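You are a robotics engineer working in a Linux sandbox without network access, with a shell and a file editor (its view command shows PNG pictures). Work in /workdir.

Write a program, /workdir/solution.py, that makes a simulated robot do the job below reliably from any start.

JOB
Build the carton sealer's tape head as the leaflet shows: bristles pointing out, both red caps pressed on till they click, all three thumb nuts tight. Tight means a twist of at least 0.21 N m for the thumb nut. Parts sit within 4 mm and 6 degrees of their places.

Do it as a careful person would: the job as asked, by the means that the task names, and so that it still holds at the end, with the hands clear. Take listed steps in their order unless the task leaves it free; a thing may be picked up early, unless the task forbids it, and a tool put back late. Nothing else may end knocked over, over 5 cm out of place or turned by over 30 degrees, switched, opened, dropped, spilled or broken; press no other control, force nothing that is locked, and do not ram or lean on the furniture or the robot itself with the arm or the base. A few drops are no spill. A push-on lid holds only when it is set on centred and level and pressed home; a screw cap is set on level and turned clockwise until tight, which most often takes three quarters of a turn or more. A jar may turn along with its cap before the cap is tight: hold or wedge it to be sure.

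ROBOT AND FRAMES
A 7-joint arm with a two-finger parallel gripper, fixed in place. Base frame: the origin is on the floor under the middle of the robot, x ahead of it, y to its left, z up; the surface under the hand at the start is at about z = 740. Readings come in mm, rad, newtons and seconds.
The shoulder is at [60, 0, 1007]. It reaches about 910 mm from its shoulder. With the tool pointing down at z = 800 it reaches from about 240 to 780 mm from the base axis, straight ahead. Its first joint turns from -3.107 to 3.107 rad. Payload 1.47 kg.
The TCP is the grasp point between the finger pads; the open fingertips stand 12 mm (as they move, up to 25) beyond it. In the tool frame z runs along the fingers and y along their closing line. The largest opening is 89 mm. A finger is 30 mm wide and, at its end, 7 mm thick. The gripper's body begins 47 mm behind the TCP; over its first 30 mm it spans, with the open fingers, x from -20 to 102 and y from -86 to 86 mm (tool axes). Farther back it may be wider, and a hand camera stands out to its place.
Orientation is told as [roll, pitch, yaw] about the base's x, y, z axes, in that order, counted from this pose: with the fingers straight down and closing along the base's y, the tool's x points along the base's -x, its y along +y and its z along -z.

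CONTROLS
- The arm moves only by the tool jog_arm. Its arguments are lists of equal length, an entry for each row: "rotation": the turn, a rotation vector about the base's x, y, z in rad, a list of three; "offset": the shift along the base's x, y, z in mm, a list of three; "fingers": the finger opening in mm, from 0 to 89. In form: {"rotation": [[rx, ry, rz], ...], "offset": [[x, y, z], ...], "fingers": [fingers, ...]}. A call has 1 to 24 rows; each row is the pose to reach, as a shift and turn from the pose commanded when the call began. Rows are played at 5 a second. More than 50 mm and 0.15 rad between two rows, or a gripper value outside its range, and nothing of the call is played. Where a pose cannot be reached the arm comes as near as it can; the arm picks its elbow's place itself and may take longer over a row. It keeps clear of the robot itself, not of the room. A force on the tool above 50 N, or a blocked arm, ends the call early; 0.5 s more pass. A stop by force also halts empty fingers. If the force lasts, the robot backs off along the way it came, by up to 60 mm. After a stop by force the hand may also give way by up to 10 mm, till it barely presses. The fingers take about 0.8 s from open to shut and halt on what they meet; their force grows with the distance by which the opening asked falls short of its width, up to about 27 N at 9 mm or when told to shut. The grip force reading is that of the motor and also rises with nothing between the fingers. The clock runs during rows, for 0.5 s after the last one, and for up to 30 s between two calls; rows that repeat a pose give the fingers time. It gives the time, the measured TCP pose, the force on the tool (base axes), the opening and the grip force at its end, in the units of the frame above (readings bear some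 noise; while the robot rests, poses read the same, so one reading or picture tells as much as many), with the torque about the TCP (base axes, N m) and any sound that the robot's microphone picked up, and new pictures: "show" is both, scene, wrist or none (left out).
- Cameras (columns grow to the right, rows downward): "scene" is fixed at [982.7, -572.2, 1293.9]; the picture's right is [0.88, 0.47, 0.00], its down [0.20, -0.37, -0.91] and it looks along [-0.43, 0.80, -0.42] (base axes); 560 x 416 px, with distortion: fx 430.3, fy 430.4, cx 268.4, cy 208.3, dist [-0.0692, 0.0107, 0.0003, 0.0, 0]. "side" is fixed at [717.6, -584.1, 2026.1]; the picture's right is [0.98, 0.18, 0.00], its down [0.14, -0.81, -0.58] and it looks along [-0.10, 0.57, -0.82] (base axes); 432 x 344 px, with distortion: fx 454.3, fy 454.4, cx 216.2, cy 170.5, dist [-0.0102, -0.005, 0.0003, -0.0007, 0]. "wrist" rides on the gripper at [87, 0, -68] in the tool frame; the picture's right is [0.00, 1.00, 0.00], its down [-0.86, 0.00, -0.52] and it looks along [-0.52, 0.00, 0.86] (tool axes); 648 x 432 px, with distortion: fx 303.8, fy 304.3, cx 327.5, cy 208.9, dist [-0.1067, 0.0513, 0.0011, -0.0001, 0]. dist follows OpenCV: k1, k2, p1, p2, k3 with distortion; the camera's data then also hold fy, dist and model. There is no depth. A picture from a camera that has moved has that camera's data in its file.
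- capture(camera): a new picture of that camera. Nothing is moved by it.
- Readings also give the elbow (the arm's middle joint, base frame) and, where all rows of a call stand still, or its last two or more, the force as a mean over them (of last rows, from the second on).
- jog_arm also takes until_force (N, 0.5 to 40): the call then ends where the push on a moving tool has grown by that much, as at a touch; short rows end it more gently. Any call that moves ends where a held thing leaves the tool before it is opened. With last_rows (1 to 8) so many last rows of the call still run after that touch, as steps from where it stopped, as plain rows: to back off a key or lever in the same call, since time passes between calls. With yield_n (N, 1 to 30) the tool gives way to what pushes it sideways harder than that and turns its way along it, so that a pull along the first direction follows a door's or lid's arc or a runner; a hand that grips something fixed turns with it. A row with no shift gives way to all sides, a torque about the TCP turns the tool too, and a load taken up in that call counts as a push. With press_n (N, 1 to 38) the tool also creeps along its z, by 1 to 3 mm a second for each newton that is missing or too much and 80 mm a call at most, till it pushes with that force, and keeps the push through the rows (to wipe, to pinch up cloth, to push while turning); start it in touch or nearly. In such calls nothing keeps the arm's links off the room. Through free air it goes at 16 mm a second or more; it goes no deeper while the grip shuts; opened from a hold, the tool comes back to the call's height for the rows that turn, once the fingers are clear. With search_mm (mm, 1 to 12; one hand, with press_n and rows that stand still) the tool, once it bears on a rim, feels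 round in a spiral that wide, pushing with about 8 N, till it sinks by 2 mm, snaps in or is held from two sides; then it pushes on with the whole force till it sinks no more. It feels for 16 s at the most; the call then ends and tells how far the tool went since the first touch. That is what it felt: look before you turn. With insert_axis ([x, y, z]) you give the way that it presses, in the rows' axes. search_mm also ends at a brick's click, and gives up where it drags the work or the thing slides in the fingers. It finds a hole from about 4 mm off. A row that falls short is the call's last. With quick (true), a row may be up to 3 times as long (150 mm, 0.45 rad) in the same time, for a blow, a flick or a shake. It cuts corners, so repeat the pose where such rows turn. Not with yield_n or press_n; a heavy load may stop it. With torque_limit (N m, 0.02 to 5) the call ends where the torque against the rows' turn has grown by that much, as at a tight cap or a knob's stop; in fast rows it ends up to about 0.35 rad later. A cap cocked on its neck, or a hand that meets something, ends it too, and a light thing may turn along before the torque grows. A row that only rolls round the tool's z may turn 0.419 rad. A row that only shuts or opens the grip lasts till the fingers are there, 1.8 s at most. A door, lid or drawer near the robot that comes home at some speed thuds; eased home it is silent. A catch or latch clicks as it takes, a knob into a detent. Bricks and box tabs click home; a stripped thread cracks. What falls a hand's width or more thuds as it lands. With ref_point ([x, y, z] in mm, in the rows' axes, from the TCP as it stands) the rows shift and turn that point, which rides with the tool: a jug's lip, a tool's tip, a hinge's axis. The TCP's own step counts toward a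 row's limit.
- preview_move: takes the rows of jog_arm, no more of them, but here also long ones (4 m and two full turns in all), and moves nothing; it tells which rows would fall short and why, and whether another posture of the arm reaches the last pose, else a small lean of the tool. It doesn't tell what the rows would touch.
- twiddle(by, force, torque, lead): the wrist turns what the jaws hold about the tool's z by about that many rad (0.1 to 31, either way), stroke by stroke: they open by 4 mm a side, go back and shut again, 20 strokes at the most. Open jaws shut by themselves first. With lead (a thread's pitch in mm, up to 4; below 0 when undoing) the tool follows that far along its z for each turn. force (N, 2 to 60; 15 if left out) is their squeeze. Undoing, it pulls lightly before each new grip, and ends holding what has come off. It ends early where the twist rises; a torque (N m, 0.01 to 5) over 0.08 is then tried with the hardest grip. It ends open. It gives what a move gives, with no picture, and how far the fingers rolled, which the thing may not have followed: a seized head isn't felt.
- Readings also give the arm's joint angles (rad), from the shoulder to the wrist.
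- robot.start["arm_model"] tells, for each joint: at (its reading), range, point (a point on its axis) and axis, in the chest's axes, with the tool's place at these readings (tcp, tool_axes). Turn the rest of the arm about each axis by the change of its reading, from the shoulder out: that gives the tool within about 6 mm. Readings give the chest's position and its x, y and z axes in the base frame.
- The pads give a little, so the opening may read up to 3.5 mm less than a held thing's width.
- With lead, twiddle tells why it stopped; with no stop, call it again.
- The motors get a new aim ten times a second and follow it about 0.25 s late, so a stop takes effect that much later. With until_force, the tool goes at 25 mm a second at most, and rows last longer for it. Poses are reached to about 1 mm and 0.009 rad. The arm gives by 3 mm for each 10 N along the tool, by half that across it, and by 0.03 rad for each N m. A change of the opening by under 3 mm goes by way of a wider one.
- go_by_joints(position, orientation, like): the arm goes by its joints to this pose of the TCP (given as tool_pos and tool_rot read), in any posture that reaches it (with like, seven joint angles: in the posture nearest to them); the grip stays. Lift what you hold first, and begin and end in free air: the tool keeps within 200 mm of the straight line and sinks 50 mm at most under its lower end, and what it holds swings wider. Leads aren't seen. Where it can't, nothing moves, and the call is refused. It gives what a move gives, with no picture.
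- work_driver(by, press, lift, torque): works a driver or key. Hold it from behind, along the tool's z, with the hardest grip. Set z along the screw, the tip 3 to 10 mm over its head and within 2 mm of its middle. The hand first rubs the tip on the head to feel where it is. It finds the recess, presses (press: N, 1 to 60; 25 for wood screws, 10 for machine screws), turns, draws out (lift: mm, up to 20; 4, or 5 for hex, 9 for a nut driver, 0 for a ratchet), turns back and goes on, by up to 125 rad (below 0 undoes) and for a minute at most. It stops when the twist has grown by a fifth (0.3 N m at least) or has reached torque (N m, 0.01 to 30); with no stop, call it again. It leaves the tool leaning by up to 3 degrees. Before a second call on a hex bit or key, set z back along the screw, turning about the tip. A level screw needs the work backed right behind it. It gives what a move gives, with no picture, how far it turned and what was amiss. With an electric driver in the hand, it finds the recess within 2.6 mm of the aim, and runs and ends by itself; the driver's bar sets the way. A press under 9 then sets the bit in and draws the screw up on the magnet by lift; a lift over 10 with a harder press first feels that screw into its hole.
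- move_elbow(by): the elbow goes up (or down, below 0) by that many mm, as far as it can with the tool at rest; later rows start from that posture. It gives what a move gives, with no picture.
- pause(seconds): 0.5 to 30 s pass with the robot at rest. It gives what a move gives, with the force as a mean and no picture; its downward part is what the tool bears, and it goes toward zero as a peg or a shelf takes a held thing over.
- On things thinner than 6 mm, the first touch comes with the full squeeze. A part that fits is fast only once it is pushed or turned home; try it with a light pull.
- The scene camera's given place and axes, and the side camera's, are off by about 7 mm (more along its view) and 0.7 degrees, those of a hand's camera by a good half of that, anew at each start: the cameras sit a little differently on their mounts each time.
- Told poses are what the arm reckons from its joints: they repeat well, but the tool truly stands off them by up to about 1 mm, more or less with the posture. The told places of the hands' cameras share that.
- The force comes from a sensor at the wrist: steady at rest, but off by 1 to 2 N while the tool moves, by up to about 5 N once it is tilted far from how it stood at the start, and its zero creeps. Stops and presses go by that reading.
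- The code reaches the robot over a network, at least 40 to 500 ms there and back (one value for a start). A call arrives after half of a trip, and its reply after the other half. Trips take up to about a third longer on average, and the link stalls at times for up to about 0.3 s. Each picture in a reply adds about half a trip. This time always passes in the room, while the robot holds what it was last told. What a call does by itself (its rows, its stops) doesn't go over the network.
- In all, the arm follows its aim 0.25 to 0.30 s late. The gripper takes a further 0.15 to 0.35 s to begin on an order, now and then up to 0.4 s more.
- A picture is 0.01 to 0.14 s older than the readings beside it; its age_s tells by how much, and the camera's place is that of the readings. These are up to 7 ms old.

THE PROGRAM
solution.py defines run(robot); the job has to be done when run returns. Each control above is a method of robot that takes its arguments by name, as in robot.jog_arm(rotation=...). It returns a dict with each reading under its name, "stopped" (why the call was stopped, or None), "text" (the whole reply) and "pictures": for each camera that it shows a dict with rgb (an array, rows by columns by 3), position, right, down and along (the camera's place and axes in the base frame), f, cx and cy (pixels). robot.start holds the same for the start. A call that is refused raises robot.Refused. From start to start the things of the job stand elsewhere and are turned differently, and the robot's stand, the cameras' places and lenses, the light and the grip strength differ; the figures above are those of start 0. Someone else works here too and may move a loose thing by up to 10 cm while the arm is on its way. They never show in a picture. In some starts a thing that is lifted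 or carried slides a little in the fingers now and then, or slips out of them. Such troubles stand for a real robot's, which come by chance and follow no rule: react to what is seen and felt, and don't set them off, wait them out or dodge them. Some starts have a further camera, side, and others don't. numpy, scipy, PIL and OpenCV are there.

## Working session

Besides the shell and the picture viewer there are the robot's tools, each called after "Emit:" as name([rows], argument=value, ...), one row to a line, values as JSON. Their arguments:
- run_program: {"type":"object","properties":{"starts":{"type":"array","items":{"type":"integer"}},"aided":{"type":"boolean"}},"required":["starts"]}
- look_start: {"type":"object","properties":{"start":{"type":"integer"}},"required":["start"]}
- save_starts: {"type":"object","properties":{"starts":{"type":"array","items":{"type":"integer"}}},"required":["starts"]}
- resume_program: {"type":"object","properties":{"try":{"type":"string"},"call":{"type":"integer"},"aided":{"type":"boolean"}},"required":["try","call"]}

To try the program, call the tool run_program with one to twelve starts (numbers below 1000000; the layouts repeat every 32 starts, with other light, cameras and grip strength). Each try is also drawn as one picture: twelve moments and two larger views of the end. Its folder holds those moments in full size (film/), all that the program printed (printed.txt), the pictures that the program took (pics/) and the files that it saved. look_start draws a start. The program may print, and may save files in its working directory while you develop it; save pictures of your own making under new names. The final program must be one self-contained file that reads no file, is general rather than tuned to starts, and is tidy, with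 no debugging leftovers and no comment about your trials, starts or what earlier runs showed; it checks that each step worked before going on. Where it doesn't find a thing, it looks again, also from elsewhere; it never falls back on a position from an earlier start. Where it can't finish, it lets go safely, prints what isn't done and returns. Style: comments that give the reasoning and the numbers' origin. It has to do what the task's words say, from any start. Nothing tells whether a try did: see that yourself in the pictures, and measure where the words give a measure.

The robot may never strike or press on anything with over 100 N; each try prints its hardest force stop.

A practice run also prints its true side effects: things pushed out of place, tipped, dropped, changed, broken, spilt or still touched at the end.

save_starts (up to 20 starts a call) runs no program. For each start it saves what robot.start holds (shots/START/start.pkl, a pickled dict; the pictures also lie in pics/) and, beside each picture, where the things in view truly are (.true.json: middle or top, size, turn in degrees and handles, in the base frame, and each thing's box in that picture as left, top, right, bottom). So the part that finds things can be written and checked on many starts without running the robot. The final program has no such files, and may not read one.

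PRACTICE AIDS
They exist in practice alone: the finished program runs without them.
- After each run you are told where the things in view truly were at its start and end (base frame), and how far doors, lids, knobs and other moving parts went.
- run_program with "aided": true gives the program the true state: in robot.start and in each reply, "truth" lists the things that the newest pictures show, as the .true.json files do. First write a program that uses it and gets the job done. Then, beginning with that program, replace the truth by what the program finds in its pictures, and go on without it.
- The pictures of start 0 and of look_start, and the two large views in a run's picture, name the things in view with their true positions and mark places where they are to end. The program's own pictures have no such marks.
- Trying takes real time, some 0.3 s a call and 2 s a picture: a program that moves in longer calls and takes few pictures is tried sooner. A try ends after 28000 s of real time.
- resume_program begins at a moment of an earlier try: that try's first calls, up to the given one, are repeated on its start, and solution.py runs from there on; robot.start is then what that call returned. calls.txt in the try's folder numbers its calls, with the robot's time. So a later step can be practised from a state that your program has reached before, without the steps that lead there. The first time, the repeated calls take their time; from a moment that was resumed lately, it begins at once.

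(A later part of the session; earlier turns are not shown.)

```bash
cd /workdir; ls; wc -l src/*.py solution.py
```

```text
base0.py
build.py
dev.py
exp1.py
geo.py
lib.py
m.npy
mont.py
pics
pv.py
replay.py
runs
sf2.py
sf3.py
sf4.py
shapefit.py
shots
solution.py
src
start0
t_cal.py
t_col.py
t_dims.py
t_harvest.py
t_plan.py
t_survey.py
t_zoom.py
tr.py
v
   195 src/a_geom.py
   145 src/b_shapes.py
   237 src/c_vision.py
   188 src/d_search.py
    81 src/e_scene.py
   118 src/f_hand.py
   100 src/g_plan.py
   425 src/h_job.py
     8 src/z_run.py
  1530 solution.py
  3027 total
```

```bash
cd /workdir; cat src/a_geom.py src/b_shapes.py src/c_vision.py
```

```text
import collections
import functools
import itertools

import cv2
import numpy as np
from scipy import ndimage
from scipy.optimize import least_squares
from scipy.spatial import ConvexHull
from scipy.spatial.transform import Rotation

# ----------------------------------------------------------------------------------------
# Poses: 4 x 4 matrices, mm and rad.
# ----------------------------------------------------------------------------------------

BENCH = 740.0                           # height of the bench top, from the robot's data sheet
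X, Y, Z = np.eye(3)
TOOL_DOWN = np.diag([-1.0, 1.0, -1.0])  # the tool's axes at roll = pitch = yaw = 0


def pose(shift=(0, 0, 0), turn=(0, 0, 0)):
    """Pose from a shift and a rotation (vector or matrix)."""
    T = np.eye(4)
    turn = np.asarray(turn, float)
    T[:3, :3] = turn if turn.ndim == 2 else cv2.Rodrigues(turn)[0]
    T[:3, 3] = shift
    return T


def inv(T):
    return pose(-T[:3, :3].T @ T[:3, 3], T[:3, :3].T)


def apply(T, points):
    return np.asarray(points, float) @ T[:3, :3].T + T[:3, 3]


def rotvec(T):
    return Rotation.from_matrix(T[:3, :3]).as_rotvec()


def shifted(T, shift):
    return pose(shift) @ T


def nudged(T, twist):
    """T shifted by twist[:3] and turned about its own origin by twist[3:], in outer axes."""
    return pose(T[:3, 3] + twist[:3], pose(turn=twist[3:])[:3, :3] @ T[:3, :3])


def twist_between(A, B):
    """The twist with which nudged() takes A to B."""
    return np.r_[B[:3, 3] - A[:3, 3], rotvec(B[:3, :3] @ A[:3, :3].T)]


def norm(v):
    return float(np.linalg.norm(v))


def unit(v):
    return v / np.maximum(np.linalg.norm(v, axis=-1, keepdims=True), 1e-9)


def wrap(angle):
    return (angle + np.pi) % (2 * np.pi) - np.pi


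def heading(v):
    return float(np.arctan2(v[1], v[0]))


def lean(T):
    """Angle between a pose's z axis and the vertical."""
    return float(np.arccos(np.clip(T[2, 2], -1, 1)))


# ----------------------------------------------------------------------------------------
# Solids. Every thing is a few upright cylinders and convex prisms. The same solids give the
# outlines to look for, what hides what, and the clearance of the hand.
# ----------------------------------------------------------------------------------------

EDGE_STEP = 2.0  # mm between edge samples: about 4 px in a close picture


def line(a, b):
    """Samples of a straight edge as rows of point and tangent, kept off its corners."""
    a, b = np.asarray(a, float), np.asarray(b, float)
    count = int(np.clip(norm(b - a) / EDGE_STEP, 2, 60))
    t = np.linspace(0, 1, count + 2)[1:-1, None]
    return np.c_[a + t * (b - a), np.tile(unit(b - a), (count, 1))]


def circle(x, y, z, radius):
    t = np.linspace(0, 2 * np.pi, 4 * max(4, int(2.4 * radius / EDGE_STEP)), endpoint=False)
    cos, sin = np.cos(t), np.sin(t)
    return np.c_[x + radius * cos, y + radius * sin, z + 0 * t, -sin, cos, 0 * t]


def outline(corners, z):
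    return np.vstack([line((*a, z), (*b, z)) for a, b in zip(corners, np.roll(corners, -1, 0))])


def rectangle(x0, x1, y0, y1):
    return [(x0, y0), (x1, y0), (x1, y1), (x0, y1)]


def span_inside(start, rate):
    """Range of t in which start + rate * t <= 0 holds in every column."""
    t = -start / np.where(np.abs(rate) < 1e-9, 1e-9, rate)
    falling = rate <= -1e-9
    return np.where(falling, t, -np.inf).max(1), np.where(falling, np.inf, t).min(1)


class Block:
    """The convex hull of some points."""

    def __init__(self, points, colour=None):
        self.hull, self.colour = np.array(points, float), colour
        hull = ConvexHull(self.hull)
        faces = np.unique(hull.equations.round(6) + 0.0, axis=0)
        self.normals, self.levels, self.triangles = faces[:, :3], -faces[:, 3], self.hull[hull.simplices]

    def distance(self, points):
        """Distance to the farthest face plane: exact off a face, too small off a corner."""
        return (points @ self.normals.T - self.levels).max(1)

    def crossing(self, eye, rays, grow):
        return span_inside(self.normals @ eye - self.levels - grow, rays @ self.normals.T)

    def skin(self, step):
        """Points all over the surface, about a step apart."""
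        points = []
        for a, b, c in self.triangles:
            u, v = np.meshgrid(*[np.linspace(0, 1, int(2 * norm(end - a) / step) + 2) for end in (b, c)])
            points.append(a + np.c_[u[u + v <= 1], v[u + v <= 1]] @ [b - a, c - a])
        points = np.vstack([self.hull] + points)
        return points[np.unique((points / step).round().astype(int), axis=0, return_index=True)[1]]


class Prism(Block):
    def __init__(self, corners, z0, z1, colour):
        super().__init__([(*c, z) for z in (z0, z1) for c in corners], colour)
        self.corners, self.z0, self.z1 = np.array(corners, float), z0, z1

    def edges(self):
        uprights = [line((*c, self.z0), (*c, self.z1)) for c in self.corners]
        return np.vstack([outline(self.corners, self.z0), outline(self.corners, self.z1)] + uprights)


class Cylinder:
    def __init__(self, x, y, radius, z0, z1, colour):
        self.centre, self.radius = np.array([x, y], float), radius
        self.z0, self.z1, self.colour = z0, z1, colour
        self.rims = np.vstack([circle(x, y, z, radius) for z in (z0, z1)])
        self.hull = self.rims[:, :3]

    def crossing(self, eye, rays, grow):
        enter, leave = span_inside(np.array([eye[2] - self.z1, self.z0 - eye[2]]) - grow, rays[:, 2:] * [1, -1])
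        off = eye[:2] - self.centre
        a, b = (rays[:, :2] ** 2).sum(1) + 1e-9, rays[:, :2] @ off
        root = np.sqrt(np.maximum(b * b - a * (off @ off - (self.radius + grow) ** 2), 0))
        return np.maximum(enter, (-b - root) / a), np.minimum(leave, (-b + root) / a)

    def skin(self, step):
        heights = np.linspace(self.z0, self.z1, int((self.z1 - self.z0) / step) + 2)
        return np.vstack([circle(*self.centre, z, self.radius)[::2, :3] for z in heights])

    def contour(self, eye):
        """Its outline as the eye sees it. The rims count only where they are part of that, as
        elsewhere their chamfers show two edges. Of a bare pin only the flanks count."""
        off, rims = eye[:2] - self.centre, self.rims
        mantle_shows = (rims[:, :2] - self.centre) @ off > self.radius ** 2
        end_shows = np.where(rims[:, 2] == self.z1, eye[2] > self.z1, eye[2] < self.z0)
        edges = [rims[(mantle_shows != end_shows) & (self.colour is not None)]]
        if norm(off) > 1.5 * self.radius:
            for angle in heading(off) + np.arccos(self.radius / norm(off)) * np.array([-1, 1]):
                foot = self.centre + self.radius * np.array([np.cos(angle), np.sin(angle)])
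                edges.append(line((*foot, self.z0), (*foot, self.z1)))
        return np.vstack(edges)


def box(x0, x1, y0, y1, z0, z1, colour=None):
    return Prism(rectangle(x0, x1, y0, y1), z0, z1, colour)


def hidden_by(solids, T, eye, points, grow):
    """Which points lie behind the solids at pose T, these being grown by so many mm."""
    back = inv(T)
    eye, points = apply(back, eye), apply(back, points)
    hidden = np.zeros(len(points), bool)
    for solid in solids:
        enter, leave = solid.crossing(eye, points - eye, grow)
        hidden |= np.maximum(enter, 0) < np.minimum(leave, 1)
    return hidden


# ----------------------------------------------------------------------------------------
# The things on the bench. Their sizes were measured by fitting these models to close-up
# pictures, to about 0.2 mm. A thing's own frame has z up and its origin on its underside.
# ----------------------------------------------------------------------------------------

UNSEEN, MAT, PALE, BLACK, YELLOW, ORANGE, RED, BLUE, WOOD = range(9)


class Shape:
    """solids: its body. edges: those that show well, besides its cylinders' contours. colours:
    the colour classes that fill its outline. levels: the heights at which it may be laid out.
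    tumbles: the turns that it can come to rest in after a fall, the handiest first. round_:
    alike from all sides of its z axis. flips: other turns that leave it as it was."""

    def __init__(self, name, solids, edges, colours, levels=(0,), tumbles=(), round_=False, flips=()):
        self.name, self.solids, self.edges = name, solids, np.vstack([np.zeros((0, 6)), *edges])
        self.colours, self.levels, self.round, self.flips = colours, levels, round_, [pose(), *flips]
        self.painted = [solid for solid in solids if solid.colour is not None]  # bare pins mirror any colour
        self.hull = np.vstack([solid.hull for solid in solids])
        self.middle = (self.hull.min(0) + self.hull.max(0)) / 2
        self.radius = np.linalg.norm(self.hull - self.middle, axis=1).max()
        self.height = self.hull[:, 2].max()
        self.bounds = box(*np.c_[self.hull.min(0), self.hull.max(0)].ravel())
        self.skin = np.vstack([solid.skin(2.5 if self.radius < 150 else 8.0) for solid in solids])
        self.rests = [pose()] + [pose(-apply(pose(turn=turn), self.hull)[:, 2].min() * Z, turn) for turn in tumbles]


def pin(x, y, radius, z0, top):
    """A pin's shank and the rim of its end face, inside a chamfer of about 0.3 radii."""
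    return Cylinder(x, y, radius, z0, top - 0.3 * radius, None), circle(x, y, top, 0.7 * radius)


def tube(name, radius, height, bore, colours):
    """A roller or spacer, without its chamfers. It may stand on a peg of the board."""
    body = Cylinder(0, 0, radius, 1.1, height - 0.55, colours[0])
    return Shape(name, [body], [circle(0, 0, 0, bore), circle(0, 0, height, bore)], colours,
                 (0, BOARD_HEIGHT), [np.pi / 2 * Y], True, [pose((height + 0.55) * Z, np.pi * X)])


DECK = 8.0                                           # top face of the side plate
STUDS = [(-110.0, 44.5), (110.0, 44.5), (0.0, -3.5)]
STUD_TOP, PIN_TOP, COLLAR_TOP = 88.5, 69.2, 14.0
STOP_PIN_TOP, BRUSH_PIN_TOP = 19.2, 38.2
ARM_THICKNESS, LINK_PIN_TOP, AXLE_TOP = 8.0, 24.0, 69.6
LINK_PIN_X, AXLE_X = 54.1, 90.0                      # along a swing arm, from its hub
REST_HEIGHT = 16.0                                   # the wooden rests of link bar and cover plate
BOARD_HEIGHT = 9.0
COVER_LEVEL, COVER_TOP = DECK + 62, DECK + 66        # on the spacers
ARM_SPREAD = np.radians(35)                          # as the stop pins set it


def side_plate():
    deck = Prism([(-125, 61.5), (-125, -23.5), (-85, -61.5), (85, -61.5), (125, -23.5), (125, 61.5)], 0, DECK, PALE)
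    pins = [pin(x, y, 3.9, DECK, STUD_TOP) for x, y in STUDS]
    pins += [pin(x, 41.5, 3.9, COLLAR_TOP, PIN_TOP) for x in (-72, 0, 72)]
    for side in (-1, 1):
        pins += [pin(42 * side, 10.5, 4.9, DECK, PIN_TOP), pin(59.2 * side, -14.1, 2.4, DECK, STOP_PIN_TOP),
                 pin(12 * side, -51.5, 2.6, DECK, BRUSH_PIN_TOP)]
    shanks, ends = zip(*pins)
    return Shape("side plate", [deck, *shanks], [outline(deck.corners, DECK), *ends], [PALE])


def swing_arm():
    bar, hub = box(-12, 102, -12, 12, 0, ARM_THICKNESS, YELLOW), Cylinder(0, 0, 11, ARM_THICKNESS, 60, YELLOW)
    shanks, ends = zip(pin(LINK_PIN_X, 0, 2.5, ARM_THICKNESS, LINK_PIN_TOP), pin(AXLE_X, 0, 3.9, ARM_THICKNESS, AXLE_TOP))
    edges = [outline(bar.corners, ARM_THICKNESS), circle(0, 0, 60.8, 5.6),
             circle(30, 0, ARM_THICKNESS, 3.6), *ends]
    return Shape("swing arm", [bar, hub, *shanks], edges, [YELLOW], tumbles=[1.59 * X, -1.59 * X])


def link_bar():
    bar = box(-82, 82, -7.9, 7.9, 0, 6.8, BLACK)
    edges = [bar.edges()] + [circle(x, 0, z, 3.5) for x in (-73, 73) for z in (0, 6.8)]
    flips = [pose(turn=np.pi * Z), pose(6.8 * Z, np.pi * X), pose(6.8 * Z, np.pi * Y)]
    return Shape("link bar", [bar], edges, [BLACK], (REST_HEIGHT, 0), flips=flips)


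def tape_brush():
    block, bristles = box(-21.9, 21.9, -7, 7, 0, 60, BLUE), box(-6.4, 6.4, -27.2, -7, 6, 54.2, BLACK)
    edges = [block.edges(), bristles.edges()] + [circle(x, 0, z, 3.5) for x in (-12, 12) for z in (0, 60)]
    # It can lie on its back, on its side, or propped on its bristles.
    tumbles = [rotvec(pose(turn=-np.pi / 2 * X) @ pose(turn=np.radians(roll) * Z)) for roll in (0, 90, 127.5)]
    return Shape("tape brush", [block, bristles], edges, [BLUE], tumbles=tumbles, flips=[pose(60 * Z, np.pi * Y)])


def cover_plate():
    solids = [box(-125, 125, -23.5, 61.5, 0, 3.9, PALE), box(-32, 32, -61.5, -23.5, 0, 3.9, PALE),
              Cylinder(0, 47.5, 6.8, 3.9, 15, BLACK), Cylinder(0, 47.5, 10.8, 15, 30.2, BLACK)]
    rim = [(-125, 61.5), (-125, -23.5), (-32, -23.5), (-32, -61.5), (32, -61.5), (32, -23.5), (125, -23.5), (125, 61.5)]
    edges = [outline(rim, 3.9), circle(-80, 4.5, 3.9, 18.9), circle(80, 4.5, 3.9, 18.9)]
    edges += [circle(x, y, 3.9, 4.7) for x, y in STUDS]
    return Shape("cover plate", solids, edges, [PALE, YELLOW], (0, REST_HEIGHT))


def retaining_cap():
    dome = Block(np.vstack([circle(0, 0, z, radius)[::2, :3] for z, radius in ((13.5, 7.5), (16.4, 3))]), RED)
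    return Shape("red cap", [Cylinder(0, 0, 8.95, 0.5, 13.5, RED), dome], [circle(0, 0, 0, 4.8)], [RED, ORANGE],
                 tumbles=[np.pi / 2 * Y, np.pi * Y], round_=True)


def thumb_nut():
    disc = Cylinder(0, 0, 14.4, 5, 14.75, YELLOW)
    return Shape("thumb nut", [disc, Cylinder(0, 0, 8, 0, 5, YELLOW)], [circle(0, 0, z, 4.9) for z in (0, 15)],
                 [YELLOW], tumbles=[np.pi / 2 * Y, np.pi * Y], round_=True)


def leaflet():
    """A board 420 mm wide that leans back at 60 degrees, with the stand behind it."""
    corners = [(-210, 0, 5), (210, 0, 5), (210, 151, 265), (-210, 151, 265)]
    wedge = Block(corners + [(-210, 151, 5), (210, 151, 5)], PALE)
    return Shape("leaflet", [wedge], [line(corners[i - 1], corners[i]) for i in range(4)], [PALE, WOOD])


def parts_bin():
    """An open bin whose front is lower than its sides."""
    body = Block([(x, y, z) for x in (-68, 68) for y, z in [(0, 0), (0, 65), (45, 122), (215, 122), (215, 0)]], BLUE)
    return Shape("bin", [body], [outline(rectangle(-68, 68, 0, 215), 0)], [BLUE])


def peg_board():
    pegs = [Cylinder(x, y, 3.3, BOARD_HEIGHT, 33, WOOD) for x in (-93, -31, 31, 93) for y in (-35, 35)]
    board = box(-120, 120, -62, 62, 0, BOARD_HEIGHT, WOOD)
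    return Shape("peg board", [board, *pegs], [outline(board.corners, BOARD_HEIGHT)], [WOOD])


PLATE, ARM, LINK, BRUSH, COVER = side_plate(), swing_arm(), link_bar(), tape_brush(), cover_plate()
CAP, NUT, LEAFLET, BIN, BOARD = retaining_cap(), thumb_nut(), leaflet(), parts_bin(), peg_board()
RUBBER = tube("orange roller", 17.85, 50, 9.05, [ORANGE, RED])
GUIDE = tube("white roller", 11.0, 54, 4.8, [PALE])
BRASS = tube("brass roller", 12.65, 54, 4.9, [YELLOW])
SPACER = tube("black spacer", 8.8, 62, 4.9, [BLACK])
TUBES = [RUBBER, GUIDE, BRASS, SPACER]


class Thing:
    """One thing on the bench, with its pose in the base frame."""

    def __init__(self, shape, T):
        self.shape, self.T, self.mounted = shape, T, False

    @property
    def middle(self):
        return apply(self.T, self.shape.middle)


# ----------------------------------------------------------------------------------------
# The hand, in the tool frame.
# ----------------------------------------------------------------------------------------

OPEN = 89.0
# The wrist camera's place and axes (right, down, along) from the data sheet.
MOUNT = pose((87, 0, -68), unit(np.array([[0, 1, 0], [-0.856, 0, -0.517], [-0.517, 0, 0.856]])).T)


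def tip_z(opening):
    """How far the fingertips stand beyond the TCP: they swing on 55 mm links, which gives
    the data sheet's 12 mm when open and 25 mm at most."""
    return 11.6 - 42.0 + np.sqrt(55.0 ** 2 - (35.5 - (OPEN - opening) / 2) ** 2)


@functools.lru_cache(maxsize=None)
def finger_solids(opening):
    """Each finger: a pad 7 mm thick with a narrower rib behind it that runs up into the
    linkage. Rows: half width, distance out from the pad's face, height above the tip."""
    pad = [(15.5, 0, 0), (15.5, 7.3, 0), (15.5, 0, 39), (15.5, 7.3, 39)]
    rib = [(15.5, 7.3, 1), (7.5, 13.5, 6), (7.5, 32, 58), (7.5, 42, 88), (15, 17, 46), (15, 4, 46), (15, 4, 88)]
    return [Block([(x * half, side * (opening / 2 + out), tip_z(opening) - up) for half, out, up in rows for x in (-1, 1)])
            for rows in (pad, rib) for side in (-1, 1)]


# Behind the fingers, from the data sheet and the scene camera's pictures: the gripper's body,
# the camera on its stalk, the tab opposite, and the wrist.
BODY = [Block([(x * wide, y * 52, z) for wide, z in ((20, -47), (40, -150)) for x in (-1, 1) for y in (-1, 1)]),
        box(30, 112, -16, 16, -135, -64), box(-60, -30, -8, 8, -128, -86), box(-46, 46, -46, 46, -295, -150)]


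# ----------------------------------------------------------------------------------------
# Pictures. Only the wrist camera resolves the half millimetre that the fits need.
# ----------------------------------------------------------------------------------------

MAT_TINT = np.array([0.76, 1.0, 0.87])  # colour of the bench's mat beside neutral grey


class View:
    """One wrist picture. The camera's true mount replaces the told one."""

    def __init__(self, picture, opening, camera):
        self.rgb = np.asarray(picture["rgb"], np.float32)
        self.size = np.array(self.rgb.shape[1::-1])
        self.focal = np.array([picture["f"], picture.get("fy", picture["f"])])
        self.centre = np.array([picture["cx"], picture["cy"]])
        self.dist = np.asarray(picture.get("dist", np.zeros(5)), float)
        axes = np.array([picture["right"], picture["down"], picture["along"]]).T
        self.hand = pose(picture["position"], Rotation.from_matrix(axes).as_matrix()) @ inv(MOUNT)
        self.fingers, self.camera = finger_solids(round(opening)), camera

    @property
    def T(self):
        return self.hand @ self.camera.mount

    def project(self, points):
        """Pixels of base-frame points; those far outside the picture stay far outside."""
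        local = apply(inv(self.T), points)
        xy = local[..., :2] / np.maximum(local[..., 2:], 1.0)
        xy /= np.maximum(np.linalg.norm(xy, axis=-1, keepdims=True) / 20, 1)
        r2 = np.minimum((xy ** 2).sum(-1, keepdims=True), 2.0)
        k1, k2, p1, p2, k3 = self.dist
        skew = 2 * xy @ np.array([[p2], [p1]])
        return (xy * (1 + r2 * (k1 + r2 * (k2 + r2 * k3)) + skew) + r2 * [p2, p1]) * self.focal + self.centre

    def inside(self, pixels, margin):
        return ((pixels > margin) & (pixels < self.size - 1 - margin)).all(-1)

    def shows(self, points):
        return self.inside(self.project(points), 0).any()

    def silhouette(self, solids, T, grow=0):
        mask = np.zeros(self.rgb.shape[:2], np.uint8)
        for solid in solids:
            fill_hull(mask, self.project(apply(T, solid.hull)), 1)
        return grown(mask, grow) > 0

    def colours(self):
        """The colour class of each pixel. The mat sets the white balance and the brightness."""
        rgb = cv2.GaussianBlur(self.rgb, (0, 0), 0.8) * self.camera.balance.astype(np.float32)
        hue, saturation, value = cv2.split(cv2.cvtColor(rgb, cv2.COLOR_RGB2HSV))
        red, green, blue = cv2.split(rgb + 2)
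        mat = (green > 1.12 * red) & (green > 0.95 * blue) & (hue > 85)
        value = value / (np.median(value[mat]) if mat.mean() > 0.03 else self.camera.mat_level)
        return np.select(
            [(saturation > 0.42) & (hue > 195) & (hue < 250) & (value > 0.2),
             (saturation > 0.55) & ((hue < 6) | (hue > 330)) & (value > 0.25),
             (saturation > 0.62) & (hue < 20) & (value > 0.25),
             (saturation > 0.62) & (hue > 34) & (hue < 85) & (value > 0.2),
             (saturation > 0.30) & (hue > 42) & (hue < 85) & (value > 0.35),
             (saturation > 0.28) & (hue > 15) & (hue <= 42) & (value > 0.35),
             (saturation > 0.30) & ((hue <= 15) | (hue > 330)) & (value > 0.6),
             mat & (value > 0.5),
             value < 0.68],
            [BLUE, RED, ORANGE, YELLOW, YELLOW, WOOD, RED, MAT, BLACK], PALE).astype(np.uint8)

    def colours_past_fingers(self):
        return np.where(self.silhouette(self.fingers, self.hand, self.camera.finger_margin), UNSEEN, self.colours)

    def visible_edges(self, thing, others):
        """The thing's edge samples that nothing hides: points, pixels and normals in the picture."""
        eye = self.T[:3, 3]
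        own_eye = apply(inv(thing.T), eye)
        solids = thing.shape.solids
        edges = np.vstack([thing.shape.edges] + [s.contour(own_eye) for s in solids if isinstance(s, Cylinder)])
        points, ahead = apply(thing.T, edges[:, :3]), apply(thing.T, edges[:, :3] + 0.1 * edges[:, 3:])
        keep = self.inside(self.project(points), 6)
        screens = [(solids, thing.T, -0.15), (self.fingers, self.hand, 0.8)]
        screens += [(other.shape.solids, other.T, 0.7) for other in others if may_hide(other, thing, eye)]
        for screen, T, grow in screens:
            keep[keep] = ~hidden_by(screen, T, eye, points[keep], grow)
        pixels = self.project(points[keep])
        return points[keep], pixels, unit(self.project(ahead[keep]) - pixels)[:, ::-1] * [1, -1]

    def find_edges(self, pixels, normals, reach):
        """For each sample, the offset along its normal to the likeliest colour step within
        reach, and how steep that step is (levels per pixel)."""
        offsets = np.arange(-reach - 1.5, reach + 1.51, 0.5)
        across = pixels[:, None] + offsets[:, None] * normals[:, None]
        along = (normals[:, ::-1] * [1, -1])[:, None]
        profile = sum(cv2.remap(self.rgb, (across + k * along).astype(np.float32), None, cv2.INTER_CUBIC,
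                                borderMode=cv2.BORDER_REPLICATE) for k in (-1, 0, 1)) / 3
        slope = np.linalg.norm(profile[:, 4:] - profile[:, :-4], axis=2) / 2
        before, here, after = slope[:, :-2], slope[:, 1:-1], slope[:, 2:]
        offsets = offsets[3:-3]
        merit = ((here >= before) & (here > after)) * np.sqrt(here) * np.exp(-(offsets / reach) ** 2)
        best = np.arange(len(pixels)), merit.argmax(1)
        a, b, c, found = before[best], here[best], after[best], merit[best] > 0
        return offsets[best[1]] + found * 0.25 * (a - c) / np.minimum(a - 2 * b + c, -1e-6), found * b


class Camera:
    """What is learnt about the wrist camera at this start."""

    def __init__(self):
        self.mount = MOUNT
        self.finger_margin = 20  # px: 6 mm of error in the mount, seen from 90 mm
        self.balance, self.mat_level = np.ones(3), 100.0

    def learn_colours(self, views):
        pixels = np.vstack([cv2.blur(view.rgb, (5, 5))[::4, ::4].reshape(-1, 3) for view in views])
        red, green, blue = pixels.T
        mat = np.median(pixels[(2 * green > 1.15 * (red + blue)) & (green > 1.05 * red) & (green > 40)], axis=0)
        self.balance, self.mat_level = MAT_TINT * mat[1] / mat, mat[1]


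def fill_hull(image, pixels, value):
    cv2.fillConvexPoly(image, cv2.convexHull(np.round(pixels * 8).astype(np.int32)), value, shift=3)


def grown(mask, by):
    return cv2.dilate(mask.astype(np.uint8), cv2.getStructuringElement(cv2.MORPH_ELLIPSE, (2 * by + 1,) * 2))


def may_hide(screen, thing, eye):
    """Whether the spheres round two things overlap as the eye sees them."""
    a, b = screen.middle - eye, thing.middle - eye
    spread = sum(np.arcsin(min(1, t.shape.radius / norm(d))) for t, d in ((screen, a), (thing, b)))
    return screen is not thing and np.arccos(np.clip(unit(a) @ unit(b), -1, 1)) < spread


# ----------------------------------------------------------------------------------------
# Fine poses: a model's edges are pulled onto the picture's edges by least squares.
# ----------------------------------------------------------------------------------------

EDGE_NOISE = 1.0  # px; five times one sample's scatter, as neighbouring samples err together


def edge_equations(view, thing, others, reach):
    """Weighted offsets of the edges in one view, their derivatives by the thing's twist, and
    for each sample whether a clear edge lies within a pixel of it."""
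    points, pixels, normals = view.visible_edges(thing, others)
    if len(points) < 4:
        return np.zeros((0, 6)), np.zeros(0), np.zeros(0, bool)
    offset, slope = view.find_edges(pixels, normals, reach)
    weight = np.sqrt((slope > 3) * np.minimum(slope / 15, 1) / (1 + (4 * offset / reach) ** 2)) / EDGE_NOISE
    by_shift = np.stack([((view.project(points + 0.01 * e) - pixels) * normals).sum(1) / 0.01 for e in np.eye(3)], 1)
    jacobian = np.c_[by_shift, np.cross(points - thing.T[:3, 3], by_shift)]
    return jacobian * weight[:, None], offset * weight, (slope > 3) & (np.abs(offset) < 1)


def fit(thing, views, others, doubt, axes=np.eye(3), reaches=(6, 4, 2.5, 2, 2)):
    """Refines thing.T. doubt: how far it may be off at the outset, along and about the given
    axes. Returns the share of the edge samples that were found."""
    first, turn = thing.T, np.kron(np.eye(2), axes)
    prior = turn @ np.diag(1 / np.square(doubt)) @ turn.T
    found = []
    for reach in reaches:
        J, offsets, found = (np.concatenate(rows) for rows in zip(*[edge_equations(v, thing, others, reach) for v in views]))
        thing.T = nudged(thing.T, np.linalg.solve(J.T @ J + prior, J.T @ offsets - prior @ twist_between(first, thing.T)))
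    return found.sum() / max(len(found), 25)


def slide(thing, view, others, span, axes=(X, Y), toll=0.0):
    """Shifts the thing by up to span along two axes to where its edges meet the most contrast.
    That brings it within the few pixels from which fit() finds its way. toll: the share of
    contrast that each mm of shift has to gain."""
    points, _, normals = view.visible_edges(thing, others)
    if len(points) < 4:
        return
    step = 2.5 * norm(thing.middle - view.T[:3, 3]) / view.focal[0]  # 2.5 px
    steps = step * np.arange(-int(span / step), int(span / step) + 1)
    shifts = (steps[:, None, None] * axes[0] + steps[None, :, None] * axes[1]).reshape(-1, 3)
    every = 1 + len(points) // 300
    pixels, normals = view.project(points[::every] + shifts[:, None]).astype(np.float32), normals[::every]
    smooth = cv2.GaussianBlur(view.rgb, (0, 0), 1.0)
    ahead, behind = (cv2.remap(smooth, pixels + np.float32(k * normals), None, cv2.INTER_LINEAR,
                               borderMode=cv2.BORDER_REPLICATE) for k in (1.5, -1.5))
    contrast = np.sqrt(np.minimum(np.linalg.norm(ahead - behind, axis=2), 40)).mean(1)
    thing.T = shifted(thing.T, shifts[(contrast * (1 - toll * np.linalg.norm(shifts, axis=1))).argmax()])


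def calibrate(camera, plate, views):
    """Finds the camera's true mount from views all round the side plate: with the right mount
    they all show the plate in one place, flat on the bench. Returns whether they then do."""
    sightings = {}
    for view in views:
        seen = Thing(PLATE, plate.T)
        slide(seen, view, [], 26)  # twice the mount's error, at three times its stated size
        if fit(seen, [view], [], (10, 10, 10, 0.015, 0.015, 0.05), reaches=(12, 10, 8, 6, 4, 3, 2, 2, 2)) > 0.7:
            sightings[view] = inv(view.T) @ seen.T
    if len(sightings) < 3:
        return False
    level = pose((*plate.T[:2, 3], BENCH), heading(plate.T[:, 0]) * Z)
    # A sighting scatters by 0.4 mm and 1.5 mrad from 200 mm away, and more from farther off.
    scatter = np.outer([norm(seen[:3, 3]) / 200 for seen in sightings.values()], [0.4] * 3 + [0.0015] * 3)
    stated = np.array([4, 4, 10] + [0.007] * 3)  # the mount's error by the data sheet

    def misfits(x):
        plate.T, camera.mount = nudged(level, np.r_[x[:2], 0, 0, 0, x[2]]), MOUNT @ pose(x[3:6], x[6:])
        return np.array([twist_between(plate.T, view.T @ seen) for view, seen in sightings.items()]) / scatter

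    best = least_squares(lambda x: np.r_[misfits(x).ravel(), x[3:] / stated], np.zeros(9), x_scale="jac", loss="soft_l1")
    camera.finger_margin = 4
    return (np.abs(misfits(best.x)[:, :3]).max(1) < 3).sum() > 0.7 * len(views)
```

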